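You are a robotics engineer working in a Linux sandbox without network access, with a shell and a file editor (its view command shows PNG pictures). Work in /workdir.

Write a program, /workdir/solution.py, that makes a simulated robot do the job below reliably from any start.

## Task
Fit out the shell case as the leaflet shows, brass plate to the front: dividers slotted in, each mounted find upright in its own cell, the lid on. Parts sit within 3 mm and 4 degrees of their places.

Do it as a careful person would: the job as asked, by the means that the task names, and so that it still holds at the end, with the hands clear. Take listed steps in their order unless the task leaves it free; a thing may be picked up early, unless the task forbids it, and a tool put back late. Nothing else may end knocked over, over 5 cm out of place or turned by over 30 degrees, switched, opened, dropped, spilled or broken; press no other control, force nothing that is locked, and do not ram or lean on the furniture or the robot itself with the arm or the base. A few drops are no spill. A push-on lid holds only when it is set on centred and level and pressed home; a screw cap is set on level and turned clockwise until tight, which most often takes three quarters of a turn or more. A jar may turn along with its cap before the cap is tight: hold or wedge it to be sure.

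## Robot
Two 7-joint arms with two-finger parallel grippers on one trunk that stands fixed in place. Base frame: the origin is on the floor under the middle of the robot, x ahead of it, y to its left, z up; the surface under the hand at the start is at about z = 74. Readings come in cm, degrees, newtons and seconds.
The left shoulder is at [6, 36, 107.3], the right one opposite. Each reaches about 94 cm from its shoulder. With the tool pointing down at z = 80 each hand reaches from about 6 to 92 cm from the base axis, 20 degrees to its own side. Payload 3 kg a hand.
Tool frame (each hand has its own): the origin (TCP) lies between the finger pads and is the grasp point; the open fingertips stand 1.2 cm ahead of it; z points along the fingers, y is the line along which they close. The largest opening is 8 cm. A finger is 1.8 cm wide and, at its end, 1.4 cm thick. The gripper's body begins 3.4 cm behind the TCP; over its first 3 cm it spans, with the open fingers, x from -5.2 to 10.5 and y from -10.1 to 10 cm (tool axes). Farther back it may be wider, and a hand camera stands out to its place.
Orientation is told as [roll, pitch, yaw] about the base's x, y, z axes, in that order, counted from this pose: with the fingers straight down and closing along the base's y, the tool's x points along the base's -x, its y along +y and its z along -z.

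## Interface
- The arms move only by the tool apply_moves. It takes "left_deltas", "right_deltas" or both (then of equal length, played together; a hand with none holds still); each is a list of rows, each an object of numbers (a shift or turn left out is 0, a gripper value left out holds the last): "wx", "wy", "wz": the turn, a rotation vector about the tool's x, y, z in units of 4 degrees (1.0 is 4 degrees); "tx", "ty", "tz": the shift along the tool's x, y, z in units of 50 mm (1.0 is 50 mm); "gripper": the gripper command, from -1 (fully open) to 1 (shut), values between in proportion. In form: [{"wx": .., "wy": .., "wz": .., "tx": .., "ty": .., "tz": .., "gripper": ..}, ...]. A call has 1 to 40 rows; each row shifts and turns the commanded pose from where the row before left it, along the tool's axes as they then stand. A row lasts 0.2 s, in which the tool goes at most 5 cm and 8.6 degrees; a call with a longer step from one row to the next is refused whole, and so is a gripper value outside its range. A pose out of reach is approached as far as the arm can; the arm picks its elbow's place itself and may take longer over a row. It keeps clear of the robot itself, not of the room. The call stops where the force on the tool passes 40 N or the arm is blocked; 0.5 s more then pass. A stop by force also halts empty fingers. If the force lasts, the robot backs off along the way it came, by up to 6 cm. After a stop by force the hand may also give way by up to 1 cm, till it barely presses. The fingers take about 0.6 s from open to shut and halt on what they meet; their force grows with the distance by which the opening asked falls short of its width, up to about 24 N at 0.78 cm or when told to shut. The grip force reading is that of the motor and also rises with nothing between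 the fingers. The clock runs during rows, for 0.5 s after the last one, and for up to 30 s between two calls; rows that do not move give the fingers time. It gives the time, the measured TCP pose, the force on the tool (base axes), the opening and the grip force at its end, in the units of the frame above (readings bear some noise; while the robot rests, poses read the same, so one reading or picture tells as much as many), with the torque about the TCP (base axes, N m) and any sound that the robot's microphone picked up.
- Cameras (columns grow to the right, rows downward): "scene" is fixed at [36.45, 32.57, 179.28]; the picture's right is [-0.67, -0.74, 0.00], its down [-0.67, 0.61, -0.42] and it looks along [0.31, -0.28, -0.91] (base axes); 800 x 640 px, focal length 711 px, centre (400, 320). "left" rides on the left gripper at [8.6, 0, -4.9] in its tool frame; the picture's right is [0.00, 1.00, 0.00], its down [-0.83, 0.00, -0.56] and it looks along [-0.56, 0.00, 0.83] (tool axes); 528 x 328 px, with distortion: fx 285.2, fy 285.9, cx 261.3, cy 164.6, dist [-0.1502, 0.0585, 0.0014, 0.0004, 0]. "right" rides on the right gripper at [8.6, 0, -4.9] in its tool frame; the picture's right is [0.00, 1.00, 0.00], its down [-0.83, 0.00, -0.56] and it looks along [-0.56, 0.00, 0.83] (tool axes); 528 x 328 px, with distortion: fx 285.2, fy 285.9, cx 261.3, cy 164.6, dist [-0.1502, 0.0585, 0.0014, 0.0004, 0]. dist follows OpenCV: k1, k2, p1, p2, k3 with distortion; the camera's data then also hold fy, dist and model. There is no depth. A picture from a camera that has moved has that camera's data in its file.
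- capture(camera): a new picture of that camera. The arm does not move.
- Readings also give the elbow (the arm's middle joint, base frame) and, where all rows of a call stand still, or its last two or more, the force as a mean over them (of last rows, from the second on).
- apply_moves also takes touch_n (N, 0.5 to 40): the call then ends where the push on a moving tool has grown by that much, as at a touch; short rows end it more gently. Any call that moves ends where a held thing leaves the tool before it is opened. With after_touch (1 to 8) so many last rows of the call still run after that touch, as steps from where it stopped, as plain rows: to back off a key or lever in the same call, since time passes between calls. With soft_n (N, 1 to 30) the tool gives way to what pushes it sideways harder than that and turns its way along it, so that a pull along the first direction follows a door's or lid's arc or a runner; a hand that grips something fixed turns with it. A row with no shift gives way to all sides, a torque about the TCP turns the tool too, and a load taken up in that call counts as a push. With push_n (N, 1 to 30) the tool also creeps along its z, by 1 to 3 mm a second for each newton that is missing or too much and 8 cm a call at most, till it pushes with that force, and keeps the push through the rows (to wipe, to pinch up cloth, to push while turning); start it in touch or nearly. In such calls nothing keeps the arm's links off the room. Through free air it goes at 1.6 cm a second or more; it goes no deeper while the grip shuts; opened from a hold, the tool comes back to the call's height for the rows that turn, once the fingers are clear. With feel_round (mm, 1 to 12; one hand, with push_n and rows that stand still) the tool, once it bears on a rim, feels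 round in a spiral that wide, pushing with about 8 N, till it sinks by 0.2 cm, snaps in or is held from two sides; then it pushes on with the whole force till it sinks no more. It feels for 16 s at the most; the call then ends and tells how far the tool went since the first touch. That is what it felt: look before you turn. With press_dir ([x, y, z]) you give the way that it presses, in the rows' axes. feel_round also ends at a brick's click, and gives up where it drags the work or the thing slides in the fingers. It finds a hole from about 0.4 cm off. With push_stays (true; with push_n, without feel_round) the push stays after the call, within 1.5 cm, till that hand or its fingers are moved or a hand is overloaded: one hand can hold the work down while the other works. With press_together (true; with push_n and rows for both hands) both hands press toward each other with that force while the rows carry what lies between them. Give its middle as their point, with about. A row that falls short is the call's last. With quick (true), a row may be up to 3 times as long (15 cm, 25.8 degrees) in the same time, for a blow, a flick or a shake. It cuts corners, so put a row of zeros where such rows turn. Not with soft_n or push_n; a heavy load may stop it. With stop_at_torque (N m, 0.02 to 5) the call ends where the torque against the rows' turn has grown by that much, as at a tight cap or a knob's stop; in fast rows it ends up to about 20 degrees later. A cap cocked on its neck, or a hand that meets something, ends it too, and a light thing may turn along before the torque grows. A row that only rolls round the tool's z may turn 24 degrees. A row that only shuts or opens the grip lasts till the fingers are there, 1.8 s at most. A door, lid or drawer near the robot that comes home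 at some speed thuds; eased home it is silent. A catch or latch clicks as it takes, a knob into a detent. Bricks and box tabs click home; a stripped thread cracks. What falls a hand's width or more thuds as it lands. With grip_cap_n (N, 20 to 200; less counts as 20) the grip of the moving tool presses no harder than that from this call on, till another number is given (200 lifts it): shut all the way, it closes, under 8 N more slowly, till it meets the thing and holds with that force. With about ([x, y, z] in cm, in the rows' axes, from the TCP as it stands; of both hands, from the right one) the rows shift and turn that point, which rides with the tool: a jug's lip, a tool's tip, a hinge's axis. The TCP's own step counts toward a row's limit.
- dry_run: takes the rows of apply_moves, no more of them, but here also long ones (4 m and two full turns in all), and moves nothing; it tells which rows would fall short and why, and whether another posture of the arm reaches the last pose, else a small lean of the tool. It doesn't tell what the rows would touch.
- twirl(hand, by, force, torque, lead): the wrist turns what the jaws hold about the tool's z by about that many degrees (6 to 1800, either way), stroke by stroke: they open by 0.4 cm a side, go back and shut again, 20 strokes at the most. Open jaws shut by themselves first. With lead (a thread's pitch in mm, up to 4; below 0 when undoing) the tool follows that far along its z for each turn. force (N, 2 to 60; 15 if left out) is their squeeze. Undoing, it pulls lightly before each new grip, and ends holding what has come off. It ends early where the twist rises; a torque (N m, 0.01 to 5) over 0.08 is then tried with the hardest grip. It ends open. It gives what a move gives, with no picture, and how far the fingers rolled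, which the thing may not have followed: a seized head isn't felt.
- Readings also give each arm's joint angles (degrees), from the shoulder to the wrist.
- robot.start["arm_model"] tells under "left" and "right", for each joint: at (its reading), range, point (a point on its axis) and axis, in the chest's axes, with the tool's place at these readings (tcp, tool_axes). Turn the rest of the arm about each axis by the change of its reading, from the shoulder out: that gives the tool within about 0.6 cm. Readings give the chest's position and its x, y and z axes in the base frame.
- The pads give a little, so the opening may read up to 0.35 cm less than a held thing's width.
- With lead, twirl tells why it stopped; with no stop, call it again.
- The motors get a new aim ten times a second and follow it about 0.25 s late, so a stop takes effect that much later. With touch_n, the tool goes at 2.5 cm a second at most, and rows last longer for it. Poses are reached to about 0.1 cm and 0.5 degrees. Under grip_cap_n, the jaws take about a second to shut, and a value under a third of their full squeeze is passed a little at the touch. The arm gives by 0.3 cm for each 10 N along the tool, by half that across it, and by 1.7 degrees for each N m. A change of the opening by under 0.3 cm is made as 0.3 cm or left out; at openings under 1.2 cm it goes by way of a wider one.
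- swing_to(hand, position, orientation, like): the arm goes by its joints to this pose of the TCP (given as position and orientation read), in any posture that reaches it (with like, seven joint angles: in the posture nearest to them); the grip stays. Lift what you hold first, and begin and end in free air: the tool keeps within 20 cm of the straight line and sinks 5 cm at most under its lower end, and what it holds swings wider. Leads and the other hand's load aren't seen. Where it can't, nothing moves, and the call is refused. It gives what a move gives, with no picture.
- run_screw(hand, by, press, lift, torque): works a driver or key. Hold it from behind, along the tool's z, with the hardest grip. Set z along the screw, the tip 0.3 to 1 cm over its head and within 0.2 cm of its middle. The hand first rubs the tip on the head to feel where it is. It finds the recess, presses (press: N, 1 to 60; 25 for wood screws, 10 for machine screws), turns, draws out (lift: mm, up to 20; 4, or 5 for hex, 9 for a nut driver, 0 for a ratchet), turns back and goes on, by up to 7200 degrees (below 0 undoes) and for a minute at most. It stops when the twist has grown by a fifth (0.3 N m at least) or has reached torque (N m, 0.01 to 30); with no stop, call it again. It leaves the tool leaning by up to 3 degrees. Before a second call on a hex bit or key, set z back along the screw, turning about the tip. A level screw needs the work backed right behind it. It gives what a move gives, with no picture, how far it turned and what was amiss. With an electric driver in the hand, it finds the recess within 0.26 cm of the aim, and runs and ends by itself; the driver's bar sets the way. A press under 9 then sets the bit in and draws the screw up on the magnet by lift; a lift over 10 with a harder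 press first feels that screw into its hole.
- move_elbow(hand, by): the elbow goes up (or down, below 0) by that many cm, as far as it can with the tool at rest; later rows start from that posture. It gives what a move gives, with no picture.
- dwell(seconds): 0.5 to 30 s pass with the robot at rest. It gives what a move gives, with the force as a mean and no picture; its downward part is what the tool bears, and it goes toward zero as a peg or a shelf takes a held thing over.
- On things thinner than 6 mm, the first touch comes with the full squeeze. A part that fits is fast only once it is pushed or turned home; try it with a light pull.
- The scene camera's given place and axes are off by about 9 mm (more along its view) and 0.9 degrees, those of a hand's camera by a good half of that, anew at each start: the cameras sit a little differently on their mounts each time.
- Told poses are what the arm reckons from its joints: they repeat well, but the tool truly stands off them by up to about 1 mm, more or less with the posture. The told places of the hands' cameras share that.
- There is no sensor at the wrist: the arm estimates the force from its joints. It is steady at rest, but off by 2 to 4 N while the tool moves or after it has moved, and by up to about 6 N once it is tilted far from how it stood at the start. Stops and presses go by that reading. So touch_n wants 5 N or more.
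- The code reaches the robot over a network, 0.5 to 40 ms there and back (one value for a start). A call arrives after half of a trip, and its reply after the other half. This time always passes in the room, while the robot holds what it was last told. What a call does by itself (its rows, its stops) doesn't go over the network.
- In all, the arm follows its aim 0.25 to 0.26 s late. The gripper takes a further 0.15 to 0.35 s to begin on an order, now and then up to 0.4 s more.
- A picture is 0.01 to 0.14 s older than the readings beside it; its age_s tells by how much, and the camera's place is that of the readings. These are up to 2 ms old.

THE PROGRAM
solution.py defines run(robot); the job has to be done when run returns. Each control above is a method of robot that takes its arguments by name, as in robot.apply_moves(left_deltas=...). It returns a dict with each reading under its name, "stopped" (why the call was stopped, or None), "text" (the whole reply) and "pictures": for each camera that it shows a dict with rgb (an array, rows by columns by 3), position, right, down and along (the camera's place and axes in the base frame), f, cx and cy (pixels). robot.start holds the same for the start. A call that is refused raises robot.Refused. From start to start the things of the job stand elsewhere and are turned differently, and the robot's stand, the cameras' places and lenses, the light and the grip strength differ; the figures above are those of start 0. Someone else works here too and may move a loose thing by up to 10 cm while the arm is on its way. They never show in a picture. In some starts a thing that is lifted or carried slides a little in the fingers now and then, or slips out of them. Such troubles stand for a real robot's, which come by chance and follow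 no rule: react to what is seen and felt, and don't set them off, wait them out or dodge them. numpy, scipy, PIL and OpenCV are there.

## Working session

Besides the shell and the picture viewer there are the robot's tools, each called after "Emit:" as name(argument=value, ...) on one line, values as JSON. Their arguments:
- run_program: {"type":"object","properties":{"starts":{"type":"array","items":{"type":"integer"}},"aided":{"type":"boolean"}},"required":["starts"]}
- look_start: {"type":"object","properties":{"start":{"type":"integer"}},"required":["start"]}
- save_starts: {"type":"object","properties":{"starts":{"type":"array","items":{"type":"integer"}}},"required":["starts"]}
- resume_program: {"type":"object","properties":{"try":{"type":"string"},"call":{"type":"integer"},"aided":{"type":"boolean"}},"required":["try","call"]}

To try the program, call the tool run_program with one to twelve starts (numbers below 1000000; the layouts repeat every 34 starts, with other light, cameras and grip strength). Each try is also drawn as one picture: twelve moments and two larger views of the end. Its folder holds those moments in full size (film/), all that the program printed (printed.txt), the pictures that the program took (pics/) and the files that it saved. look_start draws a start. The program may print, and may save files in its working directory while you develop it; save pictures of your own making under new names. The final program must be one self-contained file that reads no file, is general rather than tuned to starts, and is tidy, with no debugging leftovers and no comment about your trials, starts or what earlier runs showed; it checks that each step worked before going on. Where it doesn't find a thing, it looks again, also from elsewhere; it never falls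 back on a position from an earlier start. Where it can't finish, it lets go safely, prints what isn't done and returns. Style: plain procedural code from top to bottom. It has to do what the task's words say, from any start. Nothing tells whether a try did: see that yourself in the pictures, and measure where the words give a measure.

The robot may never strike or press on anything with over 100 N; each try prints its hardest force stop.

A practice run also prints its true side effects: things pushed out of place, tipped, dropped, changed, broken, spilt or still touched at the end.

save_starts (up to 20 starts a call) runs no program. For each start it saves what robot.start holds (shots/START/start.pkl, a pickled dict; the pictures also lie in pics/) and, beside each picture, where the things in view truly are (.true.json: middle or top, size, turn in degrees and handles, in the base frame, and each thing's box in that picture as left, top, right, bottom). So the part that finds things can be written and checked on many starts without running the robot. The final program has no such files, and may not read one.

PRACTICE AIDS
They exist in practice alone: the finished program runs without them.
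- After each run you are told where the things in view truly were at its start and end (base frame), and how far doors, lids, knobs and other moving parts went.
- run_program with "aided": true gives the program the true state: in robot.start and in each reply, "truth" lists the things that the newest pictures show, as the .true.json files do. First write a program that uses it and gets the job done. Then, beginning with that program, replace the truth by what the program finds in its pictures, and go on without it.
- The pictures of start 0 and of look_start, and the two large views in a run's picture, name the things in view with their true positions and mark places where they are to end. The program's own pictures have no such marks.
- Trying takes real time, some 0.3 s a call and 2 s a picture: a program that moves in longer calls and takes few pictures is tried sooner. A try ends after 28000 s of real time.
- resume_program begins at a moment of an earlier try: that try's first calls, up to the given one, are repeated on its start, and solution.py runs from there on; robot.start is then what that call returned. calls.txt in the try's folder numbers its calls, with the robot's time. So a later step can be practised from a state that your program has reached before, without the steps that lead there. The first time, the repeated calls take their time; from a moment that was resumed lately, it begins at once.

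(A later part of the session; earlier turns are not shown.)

```bash
cd /workdir && cat src/i_finds.py src/dbg.py full.py e23.py
```

```text
# ---------------------------------------------------------------- the finds

def cell_pose(name):
    row, column = divmod(FINDS.index(name), 3)
    return nudged(world["case"], (0, 0, 0, (1 - row) * CELL_PITCH[0], (1 - column) * CELL_PITCH[1], CASE_FLOOR))


def nearest_board(point):
    return min(world["boards"].values(), key=lambda board: beyond_edge(board, BOARD_HALF, point))


def off_board(pose):
    return beyond_edge(nearest_board(pose[:3, 3]), BOARD_HALF, pose[:3, 3])


def resting(pose):
    """How a find lies at this place: on a board, on the table, or leaning on a board's edge."""
    point, board = pose[:3, 3], nearest_board(pose[:3, 3])
    over = off_board(pose)
    if beyond_edge(world["case"], CASE_INSIDE, point) < 0:
        return flat_pose((*point[:2], TABLE + CASE_FLOOR), yaw_of(pose))
    if over < 0 or over > MOUNT_RADIUS:
        return flat_pose((*point[:2], TABLE + BOARD_THICK * (over < 0)), yaw_of(pose))
    downhill = unit(np.array([beyond_edge(board, BOARD_HALF, point + 0.01 * axis) - over for axis in np.eye(3)]))
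    slope = np.arctan(BOARD_THICK / (over + 0.95 * MOUNT_RADIUS))
    return pose_of((*point[:2], TABLE + MOUNT_RADIUS * np.sin(slope)),
                   turned(np.degrees(slope) * np.cross(UP, downhill)) @ turned(UP * yaw_of(pose)))


def measure_find(view, name, pose):
    """A find's pose from a view from above, if it is there."""
    for _ in range(2):
        pose = fit_outline([view], resting(pose), round_outline(name), (0, 0, 0, 1, 1, 0), (12, 8, 6))[0]
        pose, share = fit_find(view, name, pose, find_outline(name))
    print("   measure", name, view["n"], ps(pose), round(share, 2), "off %.1f" % off_board(pose))
    return resting(pose) if share > 0.55 else None


def locate_find(name):
    """Looks at a loose find from above, seeking it first if need be; notes its neighbours too."""
    for _ in range(4):
        if name not in world["finds"]:
            world["finds"][name] = seek(f"the {name}", "right", beside_case("right"),
                                        lambda view: note_finds(view).get(name))
        rough = world["finds"].pop(name)
        view = look_from_above(nearer_hand(rough[:3, 3]), rough[:3, 3])
        if name in note_finds(view) and apart(world["finds"][name], rough)[0] < 1.5:
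            pose = measure_find(view, name, world["finds"].pop(name))
            if pose is not None:
                world["finds"][name] = pose
                return pose
    raise Trouble(f"the {name} cannot be made out")


def find_hold(yaw):
    return tool_pose(UP * FIND_GRIP, yaw)


def ways_into_cell(name, pose):
    """Hands and grips that take a find from a pose straight to its cell, each with its merit."""
    turns = range(0, 360, 72) if name in FIVEFOLD else (0,)
    ways = []
    for hand, turn, yaw in product(SIDE, turns, CELL_YAWS):
        twist = SCALLOP_TWIST * ("scallop" in name and wrapped(yaw, 180) > 0)
        start = nudged(pose, (0, 0, turn - twist, 0, 0, 0))
        pick, place = start @ find_hold(yaw), cell_pose(name) @ find_hold(yaw)
        if min(spare_reach(hand, pick), spare_reach(hand, place)) > 0.7:
            swing = abs(tool_angles(hand, pick)[1] - tool_angles(hand, place)[1])
            ways.append((min(room_round(pick, FIND_GAP, name), 0.8) - swing / 1000 - 0.2 * (twist > 0), hand, start, find_hold(yaw)))
    return sorted(ways, key=lambda way: -way[0])


def ease_into_cell(name, pose):
    """The merit of the best way from a pose to the find's cell; below 0 if there is none."""
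    ways = ways_into_cell(name, pose) if tilt_of(pose) < 1 and abs(off_board(pose)) > 0.5 else []
    return ways[0][0] if ways else -1.0


def way_to_free_spot(name, pose):
    """A hand, a grip and a clear spot on a board from which a find can go on to its cell."""
    grips = [(min(room_round(pose @ find_hold(yaw), FIND_GAP, name), 0.8), hand, find_hold(yaw))
             for hand in SIDE for yaw in range(0, 360, 10) if spare_reach(hand, pose @ find_hold(yaw)) > 0.7]
    if not grips:
        raise Trouble(f"the {name} is out of reach")
    _, hand, hold = max(grips, key=lambda grip: grip[0] + 0.02 * (grip[1] == nearer_hand(pose[:3, 3])))
    placers = [each for each in SIDE if any(spare_reach(each, cell_pose(name) @ find_hold(yaw)) > 0.7 for yaw in CELL_YAWS)]
    others = np.array([other[:3, 3] for each, other in world["finds"].items() if each != name] + [(0, 0, 0)])
    board = nearest_board(pose[:3, 3])
    spots = []
    for point in plane_points(nudged(board, (0, 0, 0, -5, 0, BOARD_THICK)), (9.5, 10.5), 0.5).reshape(-1, 3):
        free = min(np.linalg.norm((others - point)[:, :2], axis=1).min(), beyond_edge(world["case"], CASE_HALF, point) + 1.3)
        onward = any(spare_reach(each, tool_pose(point + UP * FIND_GRIP, bearing(each, point))) > 1.5 for each in placers)
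        spots.append((min(free, 6.6) + 2 * (onward and free > 4.8) - 0.01 * np.linalg.norm(point - pose[:3, 3]), point))
    for _, point in sorted(spots, key=lambda spot: -spot[0])[:200]:
        goals = [flat_pose(point, yaw_of(pose) + turn) for turn in sorted(range(-180, 180, 15), key=abs)]
        goals = [goal for goal in goals if spare_reach(hand, goal @ hold) > 0.7 and room_round(goal @ hold, FIND_GAP, name) > 0.35]
        if goals:
            return hand, hold, max(goals, key=lambda goal: min(ease_into_cell(name, goal), 0.5))
    raise Trouble(f"there is no room to set the {name} down")


def take_find(hand, name, pose, hold):
    """Grips a find and lifts it; gives the tool's pose on it, or None if it was not where it had been."""
    set_gap(hand, FIND_GAP)
    hover = pose @ pose_of(UP * 3.0) @ hold
    travel(hand, hover)
    view = look(hand)
    seen, share, _ = fit_outline([view], pose, mount_outline, (0, 0, 0, 0.3, 0.3, 0), (14, 8, 4, 3))
    print("   hover", view["n"], ps(inverse(pose) @ seen), round(share, 2))
    if share < 0.35 or apart(seen, pose)[0] > 0.5:
        return None
    if not move(hand, seen @ pose_of(UP * 2.5) @ hold, seen @ hold, step=0.5, touch_n=TOUCH):
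        st(hand, "touched")
        rise(hand, CLEAR)
        return None
    settle(hand, seen @ hold)
    gap = set_gap(hand, 0)
    st(hand, "gripped")
    if not 3.4 < gap < 4.3:
        set_gap(hand, FIND_GAP)
        rise(hand, CLEAR)
        return None
    grip = inverse(tool_now(hand)) @ seen
    grip[1, 3] = 0
    rise(hand, FIND_CARRY)
    return inverse(grip)


def set_find_down(hand, hold, spots):
    """Sets the held find on the first of the spots where nothing lies under it."""
    for spot in spots:
        rise(hand, FIND_CARRY)
        travel(hand, at_height(spot @ hold, FIND_CARRY), FIND_CARRY, step=3)
        move(hand, shifted(spot @ hold, -0.2 * UP), step=0.3, touch_n=TOUCH)
        st(hand, "set down")
        if (tool_now(hand) - spot @ hold)[2, 3] < 0.7:
            break
    set_gap(hand, FIND_GAP)
    rise(hand, CLEAR)
    return spot


def lower_into_cell(hand, name, hold):
    """Lets the held find down as far as the fingers fit into its cell, and lets it go."""
    hover_over_case(hand, lambda: cell_pose(name) @ hold, FIND_CARRY, lambda tool: []); pt(name)
    tips = TIPS_IN_MIDDLE if name == FINDS[4] else TIPS_AT_WALL
    goal = at_height(cell_pose(name) @ hold, TABLE + CASE_FLOOR + tips + FINGERTIP)
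    above = at_height(goal, TABLE + CASE_HEIGHT + FINGERTIP + 0.2)
    move(hand, above, step=0.5, touch_n=TOUCH)
    settle(hand, above)
    ok = creep(hand, goal, step=0.4)
    settle(hand, goal, 0.04, 2)
    print("   in cell", ok, ps(hold @ inverse(goal) @ tool_now(hand) @ inverse(hold)), reading(hand, "wrist_force"), reading(hand, "finger_gap"))
    set_gap(hand, max(reading(hand, "finger_gap") + 0.2, 3.86))
    print("   opened", ps(hold @ inverse(goal) @ tool_now(hand) @ inverse(hold)), reading(hand, "wrist_force"), reading(hand, "finger_gap"))
    rise(hand, FIND_CARRY, step=0.4)


def find_in_cell(view, name):
    """A find's pose in its cell, if the view shows it there; its mount is lost in the shade."""
    cell = cell_pose(name)
    points = plane_points(shifted(cell, UP * RIM_HEIGHT), (3.8, 4.2), 0.06)
    colours = top_view(view, points)[0]
    likeness = (np.log(colours.max(-1) + 4) if name in PALE else
                -10 * np.linalg.norm(tints(colours) - FIND_LOOKS[name][:3], axis=-1))

    def rim(x, y):
        beyond = beyond_rim(name, x + 1j * y)
        return [evenly(np.abs(beyond + 0.2) < 0.17) - evenly(np.abs(beyond - 0.12) < 0.09)]

    scores, _ = pattern_scores(likeness, 0.06, 2.3, rim, range(0, 360, 6))
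    scores[beyond_edge(cell, (1.2, 1.6), points) > 0] = -np.inf
    pose = flat_pose((*points.reshape(-1, 3)[scores.argmax(), :2], cell[2, 3]), yaw_of(cell))
    pose, share = fit_find(view, name, pose, shell_outline(name))
    print("   CELL", name, view.get("n"), ps(inverse(cell) @ pose), "score %.2f share %.2f" % (scores.max(), share))
    return flat_pose((*pose[:2, 3], cell[2, 3]), yaw_of(pose)) if share > 0.5 else None


def see_in_cell(hand, name):
    """The pose of a find in its cell, or None if it does not show there."""
    view = look_from_above(hand, cell_pose(name)[:3, 3])
    if not check_case(view):
        see_case(hand)
        view = look_from_above(hand, cell_pose(name)[:3, 3])
    pose = find_in_cell(view, name); pt(name)
    return pose


def slide_fingers(hand, goal):
    """Brings pressing fingers to the goal's place and yaw, at the height that they press at."""
    for gain in (1.0, 0.7, 0.7, 0.7):
        now = tool_now(hand)
        shift, turn = (goal - now)[:3, 3] * (1, 1, 0), wrapped(tool_angles(hand, goal)[1] - tool_angles(hand, now)[1])
        if np.linalg.norm(shift) < 0.03 and abs(turn) < 0.3:
            return
        aim = shifted(world["aim"][hand], gain * shift) @ flat_pose((0, 0, 0), -gain * turn)
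        if not move(hand, aim, step=0.06, rest=2, touch_n=JAM):
            return


def room_in_cell(name, spot):
    """How far the shut fingertips at a spot may move before they come too near a side of the find's cell."""
    corners = list(product((-FINGER_HALF, FINGER_HALF), (-FINGER_THICK, FINGER_THICK), (0,)))
    return -beyond_edge(cell_pose(name), CELL_HALF, carried(spot, corners)).max() - 0.12


def spots_beside_whelk(pose):
    """The tall whelk would tip under the fingers, so they bear on its mount; gives merits and spots."""
    return [(y / 10, pose @ flat_pose((side * BESIDE_WHELK, y, 0))) for side in (-1, 1) for y in (1.2, 0.8, 0.4)]


def spots_behind(name, pose, shift):
    """Spots behind the top of a find from which the fingers drive it along a shift, with their merits."""
    spots = []
    for angle, less in product(range(-60, 61, 6), np.arange(0, 0.9, 0.1)):
        way = turned(UP * angle) @ unit(shift) @ pose[:3, :3]
        back = FINGER_HALF + 0.7 - 0.3 * way[0] * (name.split()[-1] in HINGE) - less
        spots.append((np.cos(np.radians(angle)) - 2 * less, pose @ flat_pose(-back * way, heading(way))))
    return spots


def press_on_find(name, spot):
    """Presses the shut fingertips on a find at a spot; gives the hand and whether they bear on it."""
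    pose_over = [spot @ tool_pose(UP * (CASE_DEPTH + FINGERTIP + 0.3), yaw) for yaw in (0, 180)]
    hand, over = max(product(SIDE, pose_over), key=lambda way: spare_reach(*way))
    travel(hand, shifted(over, UP))
    set_gap(hand, 0.1)
    move(hand, over, step=0.3, touch_n=TOUCH)
    settle(hand, over)
    floor = spot[2, 3] + FINGERTIP
    if creep(hand, at_height(over, floor + SHELL_TOP), 0.5):
        move(hand, at_height(world["aim"][hand], floor + MOUNT_HEIGHT - 0.5), step=0.1, touch_n=TOUCH)
    print("   press", hand, ps(inverse(cell_pose(name)) @ spot), "tips %.2f" % (tool_now(hand)[2, 3] - floor))
    bears = tool_now(hand)[2, 3] - floor < (MOUNT_HEIGHT + 0.3 if "whelk" in name else SHELL_TOP - 0.1)
    if bears:
        move(hand, shifted(world["aim"][hand], -0.3 * UP), step=0.15)
    return hand, bears


def push_find(name, pose, shift):
    """Slides a find in its cell; gives the hand that did it."""
    def merit(entry):
        value, spot = entry
        return value + 20 * min(room_in_cell(name, spot), 0) + 2 * min(room_in_cell(name, shifted(spot, shift)), 0)

    _, spot = max(spots_beside_whelk(pose) if "whelk" in name else spots_behind(name, pose, shift), key=merit)
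    shift = shift + unit(shift) * min(room_in_cell(name, shifted(spot, shift)), 0)
    hand, bears = press_on_find(name, spot)
    if bears:
        slide_fingers(hand, shifted(tool_now(hand), shift))
    return hand


def twist_find(name, pose, turn):
    """Turns a find while sliding it in circles, which frees it from the felt's hold; gives the hand."""
    spots = spots_beside_whelk(pose) if "whelk" in name else [(0, pose)]
    _, spot = max(spots, key=lambda entry: entry[0] + room_in_cell(name, entry[1]))
    radius, count = np.clip(room_in_cell(name, spot), 0.1, 0.4), 12 * int(np.ceil(abs(turn) / 4))
    hand, bears = press_on_find(name, spot)
    aim, pressed = (inverse(pose) @ each for each in (world["aim"][hand], tool_now(hand)))
    way = [pose @ flat_pose(turned(UP * 30 * k)[:, 0] * radius * min(k / 3, (count - k) / 3, 1), turn * k / count) @ aim
           for k in range(1, count + 1)]
    if bears and move(hand, *way, rest=2, touch_n=JAM):
        slide_fingers(hand, pose @ flat_pose((0, 0, 0), turn) @ pressed)
    return hand


def find_error(name, pose):
    """The shift and the turn that would take a find to its place."""
    turn = yaw_of(inverse(pose) @ cell_pose(name))
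    return (cell_pose(name) - pose)[:3, 3], wrapped(turn, 72 if name in FIVEFOLD else 360)


def true_up_find(hand, name):
    """Pushes and twists a find in its cell till it sits right; False if it is not in its cell.

    What the find lags behind the fingers is added the next time.
    """
    shift_lag, turn_lag = -0.08, 0.0
    pose = see_in_cell(hand, name)
    for attempt in range(16):
        if pose is None:
            return False
        shift, turn = find_error(name, pose)
        most_off, most_turn = np.add(FIND_OFF, np.multiply(FIND_OFF_LATER, min(attempt / 6, 1)))
        if np.linalg.norm(shift) < most_off and abs(turn) < most_turn:
            return True
        twisting = abs(turn) >= most_turn and np.linalg.norm(shift) < 0.4
        if twisting:
            hand = twist_find(name, pose, np.clip(turn + np.sign(turn) * turn_lag, -30, 30))
        else:
            hand = push_find(name, pose, shift + unit(shift) * shift_lag)
        print("   preload", (world["aim"][hand] - tool_now(hand))[:3, 3], reading(hand, "wrist_force"))
        move(hand, shifted(world["aim"][hand], 0.8 * UP), step=0.15)
        pose = see_in_cell(hand, name)
        if pose is not None: print("RES", name, "twist" if twisting else "push", "lag %.2f %.1f wanted" % (shift_lag, turn_lag), shift[:2], "%.1f left" % turn, find_error(name, pose)[0][:2], "%.1f" % find_error(name, pose)[1])
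        if pose is not None and twisting:
            turn_lag = np.clip(turn_lag + find_error(name, pose)[1] * np.sign(turn), 0, 6)
        elif pose is not None:
            shift_lag = np.clip(shift_lag + find_error(name, pose)[0] @ unit(shift), -0.12, 0.35)
    print(f"The {name} may sit a little off its place.")
    return pose is not None


def relay_find(name, pose):
    hand, hold, goal = way_to_free_spot(name, pose)
    print("relay", name, hand, ps(goal))
    try:
        hold = take_find(hand, name, pose, hold)
        if hold is not None:
            world["finds"][name] = set_find_down(hand, hold, [goal, pose])
    except Slipped:
        world["finds"][name] = resting(pose_of(tool_now(hand)[:3, 3]))


def tidy_finds():
    """Sets the finds that hang over a board's edge, or lie off it, flat on the board."""
    for name in FINDS:
        for _ in range(3):
            if name in world["finds"] and off_board(world["finds"][name]) < -1.2:
                break
            pose = locate_find(name)
            if off_board(pose) < -0.7:
                break
            relay_find(name, pose)


def place_find(name, may_wait=False):
    """Puts a find into its cell; one that has to be set down and gripped anew may wait for more room."""
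    for _ in range(8):
        pose = locate_find(name)
        if ease_into_cell(name, pose) < (0.3 if may_wait else 0.1):
            if may_wait:
                return
            relay_find(name, pose)
            continue
        merit, hand, start, hold = ways_into_cell(name, pose)[0]
        print("place", name, hand, "merit %.2f" % merit, "yaw %.0f" % yaw_of(hold @ pose_of((0, 0, 0), TOOL_DOWN)))
        try:
            hold = take_find(hand, name, start, hold)
            if hold is None:
                continue
            del world["finds"][name]
            lower_into_cell(hand, name, hold)
        except Slipped:
            world["finds"][name] = resting(pose_of(tool_now(hand)[:3, 3]))
            continue
        if true_up_find(hand, name):
            world["placed"].append(name)
            return
    raise Trouble(f"the {name} is not in its cell")


def place_finds():
    for may_wait, name in product((True, True, False), FINDS):
        if name not in world["placed"]:
            place_find(name, may_wait)


# ---- development shim
import pickle as _pk, base64 as _b64, zlib as _zl
_n = [0]; _calls = [0]
class _Counter:
    def __init__(self, robot): self._r = robot
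    def __getattr__(self, k):
        f = getattr(self._r, k)
        if not callable(f) or isinstance(f, type): return f
        def g(*a, **kw):
            _calls[0] += 1
            return f(*a, **kw)
        return g
def _keep(): return {k: x for k, x in world.items() if k not in ("robot", "reply")}
def look(camera):
    r = world["robot"].capture(camera=camera)
    picture = r["pictures"][camera]
    v = view_of(picture, camera) if camera == "scene" else view_of(picture, camera, tool_now(camera), reading(camera, "finger_gap"))
    _n[0] += 1
    v["n"] = _n[0]
    world["truth"] = r.get("truth")
    _pk.dump(dict(picture=picture, camera=camera, tool=v["tool"], gap=v["gap"], world=_keep(), time=world["reply"]["time"], call=_calls[0]), open("v%03d.pkl" % _n[0], "wb"))
    return v
def mark(tag):
    print("MARK", tag, "call", _calls[0], "t=%.0f" % world["reply"]["time"])
    _pk.dump(dict(world=_keep(), call=_calls[0]), open("m_%s.pkl" % tag.replace(" ", "_"), "wb"))
np.set_printoptions(precision=2, suppress=True, linewidth=160)
def ps(T):
    t, y = tilt_and_yaw(T)
    return "[%.2f %.2f %.2f | y %.2f t %.2f %.2f]" % (*T[:3, 3], y, t[0], t[1])
def st(h, tag=""):
    print("  ", tag, h, "t=%.0f" % world["reply"]["time"], ps(tool_now(h) @ pose_of((0, 0, 0), TOOL_DOWN)), "F", reading(h, "wrist_force"), "gap", reading(h, "finger_gap"), reading(h, "grasp_force"), (world["reply"]["stopped"] or "")[:60], [v for k, v in world["reply"].items() if "sound" in k or "heard" in k] or "")
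def truths(name, src=None):
    return [t for t in (src or world.get("truth") or []) if name in t["name"]]
def pt(name):
    for t in truths(name): print("      T", t["name"], t["centre"], wrapped(t["yaw"] + 90), t["tilt"])
def begin(robot, state=None):
    world.update(robot=_Counter(robot), reply=robot.start, mount={c: np.zeros(6) for c in ("left", "right", "scene")}, gains={c: np.ones(3, np.float32) for c in ("left", "right", "scene")}, skew={c: np.eye(4) for c in ("left", "right", "scene")},
                 boards={}, finds={}, holding=None, shut=False, stock={"long":"left","short":"right"}, lid=flat_pose((0,0,0)), placed=[], slotted=[], drawn={"case": 0, "left": 0, "right": 0}, tag="")
    world["aim"] = {h: tool_now(h) for h in SIDE}
    if state:
        d = _pk.loads(_zl.decompress(_b64.b64decode(state))); world.update(d["world"]); _calls[0] = d["call"]
_send = send
def send(hand, rows, **options):
    stopped = _send(hand, rows, **options)
    r = world["reply"]
    snd = [str(v) for k, v in r.items() if ("sound" in k or "heard" in k) and v]
    snd += [l[:120] for l in r["text"].splitlines() if any(w in l.lower() for w in ("thud", "sound", "microph", "heard"))]
    if (stopped and "changed by as much" not in stopped) or snd:
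        print("EVENT call", _calls[0], "t=%.0f" % r["time"], hand, ps(tool_now(hand) @ pose_of((0, 0, 0), TOOL_DOWN)), "gap", reading(hand, "finger_gap"), (stopped or "")[:150], snd)
    return stopped
_run = run
_slips = [0]
def dbg_slip(hand):
    at = tool_now(hand)[:3, 3]
    world["robot"].dwell(seconds=1); v = look("scene")
    T = sorted(world.get("truth") or [], key=lambda t: np.hypot(*(np.array(t["centre"]) - at)[:2]))
    T = [t for t in T if "board" not in t["name"] and "shell case" not in t["name"]]
    _slips[0] += 1
    print("EVENT slip", _slips[0], "view", v["n"], at, "; ".join("%s %s y%d t%d" % (t["name"].replace("mounted ", ""), t["centre"], wrapped(t["yaw"] + 90), t["tilt"]) for t in T[:2]))
    mark("slip%d" % _slips[0])
_inject = dict(rng=None, left=0, at=None, held=0.0, p=0.0, span=(0, 20))
_send2 = send
def send(hand, rows, **options):
    """practice only: lets the held part go at a random moment"""
    J = _inject
    if J["rng"] is None or world["holding"] != hand or "gripper" in rows[0]:
        if world["holding"] is None: J["at"] = None
        return _send2(hand, rows, **options)
    if J["at"] is None:
        J["at"] = J["rng"].integers(*J["span"]) if J["left"] > 0 and J["rng"].random() < J["p"] else 10 ** 6
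    if J["at"] >= len(rows):
        J["at"] -= len(rows)
        return _send2(hand, rows, **options)
    k = J["at"]; J["left"] -= 1; J["at"] = None
    gap = reading(hand, "finger_gap") + 0.45
    rows = [dict(r) for r in rows[:k + 4]]
    rows[k]["gripper"] = float(1 - 2 * gap / MAX_GAP)
    world["reply"] = world["robot"].apply_moves(**{f"{hand}_deltas": rows + [{"tx": 0.0}] * 4})
    world["reply"] = world["robot"].apply_moves(**{f"{hand}_deltas": [{"gripper": 1.0}] * 3})
    print("EVENT injected", hand, ps(tool_now(hand) @ pose_of((0, 0, 0), TOOL_DOWN)), "gap", reading(hand, "finger_gap"))
    if reading(hand, "finger_gap") > 0.15: J["at"] = 10 ** 6
    return "injected"
def run(robot):
    try:
        _run(_Counter(robot))
        mark("end")
    except Exception:
        import traceback; traceback.print_exc(file=__import__("sys").stdout)
    print("\n" * 2500)
def do_job():
    look_round(); tidy_finds(); mark("looked")
    draw_work_near(); mark("drawn")
    _inject.update(rng=np.random.default_rng(int(abs(world["case"][0, 3]) * 1e4) % 10000), p=1.0, span=(8, 62))
    for slot in SLOTS:
        _inject["left"] = 1
        slot_divider(slot)
    mark("slotted")
def put_work_back(): pass
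```

```bash
cd /workdir && ls runs | tail -12; for s in 17 20 23; do tail -n +1 runs/043_start$s/printed.txt | grep -v '^$' | tail -14; echo ------; done
```

```text
042_start6
042_start7
042_start8
042_start9
043_start15
043_start17
043_start18
043_start19
043_start20
043_start21
043_start22
043_start23
    middle, share, _ = fit_outline(views, nudged(bar, (0, lean, 0, 0, 0, 0)), outline, (2, 8, 2, 1, 1, 1), (12, 8, 5, 3, 2))
                       ~~~~~~~~~~~^^^^^^^^^^^^^^^^^^^^^^^^^^^^^^^^^^^^^^^^^^^^^^^^^^^^^^^^^^^^^^^^^^^^^^^^^^^^^^^^^^^^^^^^^^
  File "solution.py", line 480, in fit_outline
    sought = [find_edges(view, nudged(pose, values[:6]), outline, width) for view in views]
              ~~~~~~~~~~^^^^^^^^^^^^^^^^^^^^^^^^^^^^^^^^^^^^^^^^^^^^^^^^
  File "solution.py", line 439, in find_edges
    keep = in_sight(view, pixels)
  File "solution.py", line 383, in in_sight
    return sample(open_pixels(view), pixels.reshape(-1, 1, 2) if pixels.ndim == 2 else pixels).reshape(pixels.shape[:-1]) > 0.9
           ~~~~~~^^^^^^^^^^^^^^^^^^^^^^^^^^^^^^^^^^^^^^^^^^^^^^^^^^^^^^^^^^^^^^^^^^^^^^^^^^^^^
  File "solution.py", line 363, in sample
    return cv2.remap(image, pixels.astype(np.float32), None, cv2.INTER_LINEAR, borderMode=cv2.BORDER_REPLICATE)
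           ~~~~~~~~~^^^^^^^^^^^^^^^^^^^^^^^^^^^^^^^^^^^^^^^^^^^^^^^^^^^^^^^^^^^^^^^^^^^^^^^^^^^^^^^^^^^^^^^^^^^
cv2.error: OpenCV(4.12.0) /io/opencv/modules/imgproc/src/imgwarp.cpp:1703: error: (-215:Assertion failed) !_map1.empty() in function 'remap'
------
    middle, share, _ = fit_outline(views, nudged(bar, (0, lean, 0, 0, 0, 0)), outline, (2, 8, 2, 1, 1, 1), (12, 8, 5, 3, 2))
                       ~~~~~~~~~~~^^^^^^^^^^^^^^^^^^^^^^^^^^^^^^^^^^^^^^^^^^^^^^^^^^^^^^^^^^^^^^^^^^^^^^^^^^^^^^^^^^^^^^^^^^
  File "solution.py", line 480, in fit_outline
    sought = [find_edges(view, nudged(pose, values[:6]), outline, width) for view in views]
              ~~~~~~~~~~^^^^^^^^^^^^^^^^^^^^^^^^^^^^^^^^^^^^^^^^^^^^^^^^
  File "solution.py", line 439, in find_edges
    keep = in_sight(view, pixels)
  File "solution.py", line 383, in in_sight
    return sample(open_pixels(view), pixels.reshape(-1, 1, 2) if pixels.ndim == 2 else pixels).reshape(pixels.shape[:-1]) > 0.9
           ~~~~~~^^^^^^^^^^^^^^^^^^^^^^^^^^^^^^^^^^^^^^^^^^^^^^^^^^^^^^^^^^^^^^^^^^^^^^^^^^^^^
  File "solution.py", line 363, in sample
    return cv2.remap(image, pixels.astype(np.float32), None, cv2.INTER_LINEAR, borderMode=cv2.BORDER_REPLICATE)
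           ~~~~~~~~~^^^^^^^^^^^^^^^^^^^^^^^^^^^^^^^^^^^^^^^^^^^^^^^^^^^^^^^^^^^^^^^^^^^^^^^^^^^^^^^^^^^^^^^^^^^
cv2.error: OpenCV(4.12.0) /io/opencv/modules/imgproc/src/imgwarp.cpp:1703: error: (-215:Assertion failed) !_map1.empty() in function 'remap'
------
    middle, share, _ = fit_outline(views, nudged(bar, (0, lean, 0, 0, 0, 0)), outline, (2, 8, 2, 1, 1, 1), (12, 8, 5, 3, 2))
                       ~~~~~~~~~~~^^^^^^^^^^^^^^^^^^^^^^^^^^^^^^^^^^^^^^^^^^^^^^^^^^^^^^^^^^^^^^^^^^^^^^^^^^^^^^^^^^^^^^^^^^
  File "solution.py", line 480, in fit_outline
    sought = [find_edges(view, nudged(pose, values[:6]), outline, width) for view in views]
              ~~~~~~~~~~^^^^^^^^^^^^^^^^^^^^^^^^^^^^^^^^^^^^^^^^^^^^^^^^
  File "solution.py", line 439, in find_edges
    keep = in_sight(view, pixels)
  File "solution.py", line 383, in in_sight
    return sample(open_pixels(view), pixels.reshape(-1, 1, 2) if pixels.ndim == 2 else pixels).reshape(pixels.shape[:-1]) > 0.9
           ~~~~~~^^^^^^^^^^^^^^^^^^^^^^^^^^^^^^^^^^^^^^^^^^^^^^^^^^^^^^^^^^^^^^^^^^^^^^^^^^^^^
  File "solution.py", line 363, in sample
    return cv2.remap(image, pixels.astype(np.float32), None, cv2.INTER_LINEAR, borderMode=cv2.BORDER_REPLICATE)
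           ~~~~~~~~~^^^^^^^^^^^^^^^^^^^^^^^^^^^^^^^^^^^^^^^^^^^^^^^^^^^^^^^^^^^^^^^^^^^^^^^^^^^^^^^^^^^^^^^^^^^
cv2.error: OpenCV(4.12.0) /io/opencv/modules/imgproc/src/imgwarp.cpp:1703: error: (-215:Assertion failed) !_map1.empty() in function 'remap'
------
```

```bash
cd /workdir && cat dv.py rs.py ed.py; grep -v '^$' runs/043_start21/printed.txt | grep -v '^   bar\|step\|check_case' | cut -c1-220 | sed -n 1,200p
```

```text
import pickle,glob,sys,cv2,numpy as np
def ps(T):
    t, y = tilt_and_yaw(T)
    return "[%.2f %.2f %.2f | y %.2f t %.2f %.2f]" % (*T[:3, 3], y, t[0], t[1])
def lib():
    g={"ps":ps}
    for f in sorted(glob.glob('/workdir/src/[a-z]_*.py')): exec(compile(open(f).read(),f,'exec'),g)
    return g
globals().update({k:v for k,v in lib().items() if not k.startswith('__')})
np.set_printoptions(precision=2, suppress=True, linewidth=160)
def rundir(r): return glob.glob('/workdir/runs/%03d_*'%r)[0] if isinstance(r,int) else r
def getv(r,n):
    d=pickle.load(open('%s/v%03d.pkl'%(rundir(r),n),'rb'))
    world.clear(); world.update(skew={c:np.eye(4) for c in ("left","right","scene")}); world.update(d["world"])
    v=view_of(d['picture'],d['camera'],d['tool'],d['gap']); v['time']=d['time']; return v
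def bgr(v): return np.clip(v['image'],0,255).astype(np.uint8)[:,:,::-1].copy()
def ps(T):
    t, y = tilt_and_yaw(T)
    return "[%.2f %.2f %.2f | y %.2f t %.2f %.2f]" % (*T[:3, 3], y, t[0], t[1])
def overlay(v,items,scale=2):
    im=cv2.resize(bgr(v),None,fx=scale,fy=scale,interpolation=cv2.INTER_CUBIC)
    for pose,outline in items:
        s=find_edges(v,pose,outline,2)
        if not len(s['found']): continue
        u=project(v,carried(pose,s['points'])); m=np.abs(((u-s['pixels'])*s['normals']).sum(1))
        for p,ok in zip(u,s['found']&(m<1.2)):
            cv2.circle(im,tuple(np.round(((p+.5)*scale-.5)*8).astype(int).tolist()),10,(0,255,0) if ok else (0,0,255),-1,cv2.LINE_AA,3)
    return im
def tile(ims,cols,out='/workdir/v/a.png',labels=None):
    h=max(i.shape[0] for i in ims); w=max(i.shape[1] for i in ims)
    ims=[cv2.copyMakeBorder(i,0,h-i.shape[0],0,w-i.shape[1],0) for i in ims]
    for i,l in zip(ims,labels or []): cv2.putText(i,str(l),(4,16),0,0.55,(0,255,255),2)
    while len(ims)%cols: ims.append(np.zeros_like(ims[0]))
    cv2.imwrite(out,np.vstack([np.hstack(ims[i:i+cols]) for i in range(0,len(ims),cols)]))
if __name__=='__main__':
    r=sys.argv[1]; r=int(r) if r.isdigit() else r; sc=float(sys.argv[2]); ns=[int(a) for a in sys.argv[4:]]
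    tile([cv2.resize(bgr(getv(r,n)),None,fx=sc,fy=sc,interpolation=cv2.INTER_CUBIC if sc>1 else cv2.INTER_AREA) for n in ns],int(sys.argv[3]),labels=ns)
"""summary of runs: python3 rs.py 035 [-v]"""
import sys,glob,re
for r in sorted(glob.glob('/workdir/runs/%s*'%sys.argv[1])):
    L=[l.rstrip() for l in open(r+'/printed.txt') if l.strip()]
    print('==',r.split('/')[-1],' '.join('%s:%s'%(l.split()[1],l.split()[3]) for l in L if l.startswith('MARK')), '| relays',sum(l.startswith('relay') for l in L),'drags',sum('dragged' in l for l in L),'div',sum(l.startswith('divider') for l in L),'gauges',sum('on wall' in l for l in L),'lid',sum('lid down' in l for l in L))
    for i,l in enumerate(L):
        if l.startswith(('EVENT','Stopped')): print('  ',l[:175].replace("stopped in row","row").replace("; the commanded pose is now the measured one",""))
        if l.startswith('Traceback'): print('\n'.join(L[i:][-7:]))
def sub(f,a,b,n=1):
    s=open('/workdir/src/'+f).read(); assert a in s,(f,a); open('/workdir/src/'+f,'w').write(s.replace(a,b,n))
def func(f,name,new):
    """replace a top-level function"""
    import re
    s=open('/workdir/src/'+f).read()
    m=re.search(r'^def %s\(.*?(?=^\n\n\S|\Z)'%name,s,re.S|re.M); assert m,(f,name)
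    open('/workdir/src/'+f,'w').write(s[:m.start()]+new.strip('\n')+'\n'+s[m.end():])
calibrate left 0.97 [-0.01 -0.04 -0.24  0.15  0.36  0.85] [73.76 4.52 74.00 | y 0.07 t 0.00 0.00]
calibrate right 0.98 [-0.48  0.   -0.27 -0.11 -0.22 -0.07] [73.74 4.54 74.00 | y 0.02 t 0.00 0.00]
   board 14 [70.73 32.95 74.00 | y -3.38 t 0.00 0.00] [70.69 33.03 74.00 | y -3.44 t 0.00 0.00] 0.93
   board 15 [72.87 -23.50 74.00 | y 0.12 t 0.00 0.00] [72.74 -23.47 74.00 | y 0.02 t 0.00 0.00] 0.72
   measure green sea glass 16 [54.79 -16.55 74.53 | y 70.48 t 0.01 -16.18] 0.93 off 0.9
relay green sea glass right [58.24 -16.48 74.80 | y 70.48 t 0.00 0.00]
   hover 17 [0.04 -0.00 0.00 | y 0.00 t -0.00 -0.00] 0.52
   gripped right t=79 [54.26 -16.51 76.48 | y 70.28 t 0.06 -16.33] F [1.0, -2.3, -0.1] gap 3.55 31.1  
   set down right t=86 [58.28 -16.42 76.83 | y 70.12 t 0.15 -0.16] F [-0.7, -0.6, 2.3] gap 3.55 31.4 stopped in row 17 (right hand): the force on the tool change 
   measure brown cockle 18 [55.13 -29.78 74.58 | y 175.06 t 0.01 -18.19] 0.98 off 0.6
relay brown cockle right [65.23 -15.48 74.80 | y 175.06 t 0.00 0.00]
   hover 19 [0.03 0.04 0.00 | y -0.00 t 0.00 0.00] 0.69
   gripped right t=108 [54.46 -29.87 76.50 | y 175.30 t 0.14 -18.38] F [0.9, -0.2, 1.0] gap 3.55 31.1  
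   set down right t=116 [65.30 -15.52 76.80 | y 175.32 t 0.20 -0.02] F [0.0, -0.4, 2.2] gap 3.55 31.2 stopped in row 17 (right hand): the force on the tool change 
   measure beige whelk 22 [71.88 -11.21 74.80 | y -143.72 t 0.00 0.00] 0.96 off -0.7
MARK looked call 75 t=134
   shoved left t=155 [56.85 4.50 78.42 | y 0.08 t 0.00 -0.10] F [4.1, 0.7, 0.7] gap 7.0 0.1  
case slid [65.02 4.53 74.00 | y 0.20 t 0.00 0.00] {'case': np.float64(8.737683030915107), 'left': 0.0, 'right': 0.0}
   board 25 [70.72 32.96 74.00 | y -3.45 t 0.00 0.00] [70.69 33.01 74.00 | y -3.47 t 0.00 0.00] 0.72
   shoved left t=180 [80.55 32.43 77.35 | y -3.22 t -0.09 0.21] F [2.2, -0.1, -0.5] gap 5.0 0.0  
   board 26 [69.82 33.09 74.00 | y -3.18 t 0.00 0.00] [69.74 33.09 74.00 | y -3.15 t 0.00 0.00] 0.72
board slid left [70.69 33.01 74.00 | y -3.47 t 0.00 0.00] [69.74 33.09 74.00 | y -3.15 t 0.00 0.00] {'case': np.float64(8.737683030915107), 'left': np.float64(0.9503479380222473), 'right': 0.0}
   board 27 [72.89 -23.46 74.00 | y -0.06 t 0.00 0.00] [72.73 -23.48 74.00 | y -0.02 t 0.00 0.00] 0.76
   shoved right t=215 [79.99 -23.51 77.36 | y -0.08 t -0.00 -1.20] F [3.8, -0.1, 2.3] gap 5.0 0.1  
   board 28 [69.36 -23.49 74.00 | y 0.13 t 0.00 0.00] [69.20 -23.45 74.00 | y -0.09 t 0.00 0.00] 0.78
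board slid right [72.73 -23.48 74.00 | y -0.02 t 0.00 0.00] [69.20 -23.45 74.00 | y -0.09 t 0.00 0.00] {'case': np.float64(8.737683030915107), 'left': np.float64(0.9503479380222473), 'right': np.float64(3.533760395213335
MARK drawn call 118 t=222
divider ('long', (3.1, 0.0), 0.0) left merit 0.27 [79.58 32.51 74.80 | y 176.87 t 0.00 0.00] 2.2 180
   hover 30 [0.01 -0.05 0.00 | y -0.02 t 0.00 0.00] 1.0 [0.   0.   0.15 0.02 0.01 0.  ]
   gripped left t=250 [79.74 35.65 77.08 | y -93.22 t 0.39 -0.12] F [0.5, -0.4, -0.1] gap 0.37 30.6  
   on wall [0.15 0.05 0.04 | y -0.15 t -0.30 -0.10] True
   held 32 [0.03 0.00 0.00 | y 0.08 t 0.00 0.00] 0.5 [0.   0.   0.13 0.02 0.5  0.  ]
EVENT injected left [68.10 7.58 81.75 | y -90.02 t -2.80 0.00] gap 0.0
EVENT slip 1 view 33 [68.1   7.58 81.75] long divider [64.7, 4.4, 78.8] y0 t90; beige whelk [68.4, -11.3, 76.1] y-144 t0
MARK slip1 call 142 t=265
FALLEN 34 [64.63 4.44 78.87 | y -0.49 t 0.52 89.47]
      T long divider [64.7, 4.4, 78.8] 0.0 90
      T long divider [84.4, 32.3, 76.1] -3.0 0
   roll -89 ways [0.27, 0.27, 0.27, 0.27, 0.26, 0.26, 0.26, 0.26]
   at fallen 0.10 left t=299 [64.70 13.98 79.87 | y -90.32 t -0.20 -0.50] F [0.3, -1.2, -0.1] gap 3.6 0.1  
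   gripped left t=301 [64.70 13.98 79.87 | y -90.32 t -0.20 -0.50] F [0.4, -1.2, -0.6] gap 2.48 30.9  
   giver 0.05 0.33 left t=323 [61.43 -0.23 98.66 | y -179.96 t -44.70 -0.14] F [0.6, -2.8, -1.9] gap 2.48 31.3  
   taker 0.06 0.20 right t=332 [48.94 -1.59 98.60 | y 0.02 t 45.20 0.02] F [-2.0, 1.0, 1.8] gap 0.37 30.8  
   on wall [-0.06 -0.00 -0.00 | y -0.04 t 0.10 -0.20] True
   held 39 [-0.06 -0.02 0.00 | y -0.10 t 0.00 0.00] 0.87 [0.   0.   0.14 0.02 0.01 0.  ]
RESULT divider [65.02 4.45 74.00 | y 0.18 t 0.00 0.00]
      T long divider [68.2, 4.5, 76.5] 0.0 0
      T long divider [84.4, 32.3, 76.1] -3.0 0
divider ('long', (-3.1, 0.0), 0.0) left merit 0.26 [84.37 32.25 74.80 | y 176.80 t 0.00 0.00] 2.2 180
   hover 43 [0.06 -0.01 0.00 | y -0.03 t 0.00 0.00] 1.0 [0.   0.   0.13 0.02 0.01 0.  ]
   gripped left t=415 [84.52 35.31 77.00 | y -93.32 t -0.20 0.01] F [0.5, -0.6, -1.3] gap 0.37 31.3  
EVENT injected left [55.19 7.37 80.08 | y -89.82 t -0.20 -0.00] gap 0.4
   on wall [0.12 0.18 -0.71 | y -0.02 t 0.20 -0.00] False
   held 45 [0.03 0.00 0.00 | y 0.07 t 0.00 0.00] 0.5 [0.   0.   0.15 0.02 0.5  0.  ]
RESULT divider [65.04 4.63 74.00 | y 0.11 t 0.00 0.00]
      T long divider [68.2, 4.6, 76.5] 0.0 0
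      T long divider [62.0, 4.6, 76.5] 0.0 0
divider ('short', (0.0, 3.5), 90.0) right merit 0.25 [79.10 -23.45 74.80 | y -0.12 t 0.00 0.00] 2.2 180
   hover 49 [-0.08 -0.00 0.00 | y -0.13 t 0.00 0.00] 1.0 [0.   0.   0.18 0.02 0.01 0.  ]
   gripped right t=495 [79.01 -25.29 77.02 | y 89.92 t -0.10 -0.10] F [-0.1, -1.2, 1.6] gap 0.35 30.8  
EVENT injected right [63.25 -6.18 79.89 | y 0.02 t -0.40 0.10] gap 0.4
   on wall [-0.04 0.04 -0.91 | y 0.04 t -0.10 -0.40] False
   held 51 [-0.10 -0.03 0.00 | y -0.04 t 0.00 0.00] 0.97 [0.   0.   0.19 0.03 0.   0.  ]
RESULT divider [65.01 4.68 74.00 | y 0.08 t 0.00 0.00]
      T short divider [65.1, 8.2, 76.5] -90.0 0
      T short divider [83.9, -23.5, 76.1] 0.0 0
divider ('short', (0.0, -3.5), 90.0) right merit 0.24 [83.99 -23.46 74.80 | y -0.08 t 0.00 0.00] 2.2 180
   hover 55 [-0.18 -0.01 0.00 | y -0.09 t 0.00 0.00] 1.0 [0.   0.   0.18 0.02 0.01 0.  ]
   gripped right t=577 [83.83 -25.33 77.03 | y 89.52 t 0.00 0.00] F [-0.1, -0.1, 1.4] gap 0.35 30.9  
EVENT injected right [63.24 -6.03 80.26 | y -0.08 t -0.10 0.00] gap 0.4
   on wall [-0.14 0.08 -0.54 | y -0.12 t -0.00 -0.10] False
   held 57 [-0.09 -0.09 0.00 | y -0.03 t 0.00 0.00] 0.72 [0.   0.   0.17 0.02 0.01 0.  ]
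RESULT divider [65.00 4.65 74.00 | y 0.11 t 0.00 0.00]
      T short divider [65.1, 8.2, 76.5] -90.0 0
      T short divider [65.1, 1.1, 76.5] -90.0 0
MARK slotted call 414 t=637
MARK end call 415 t=640
```

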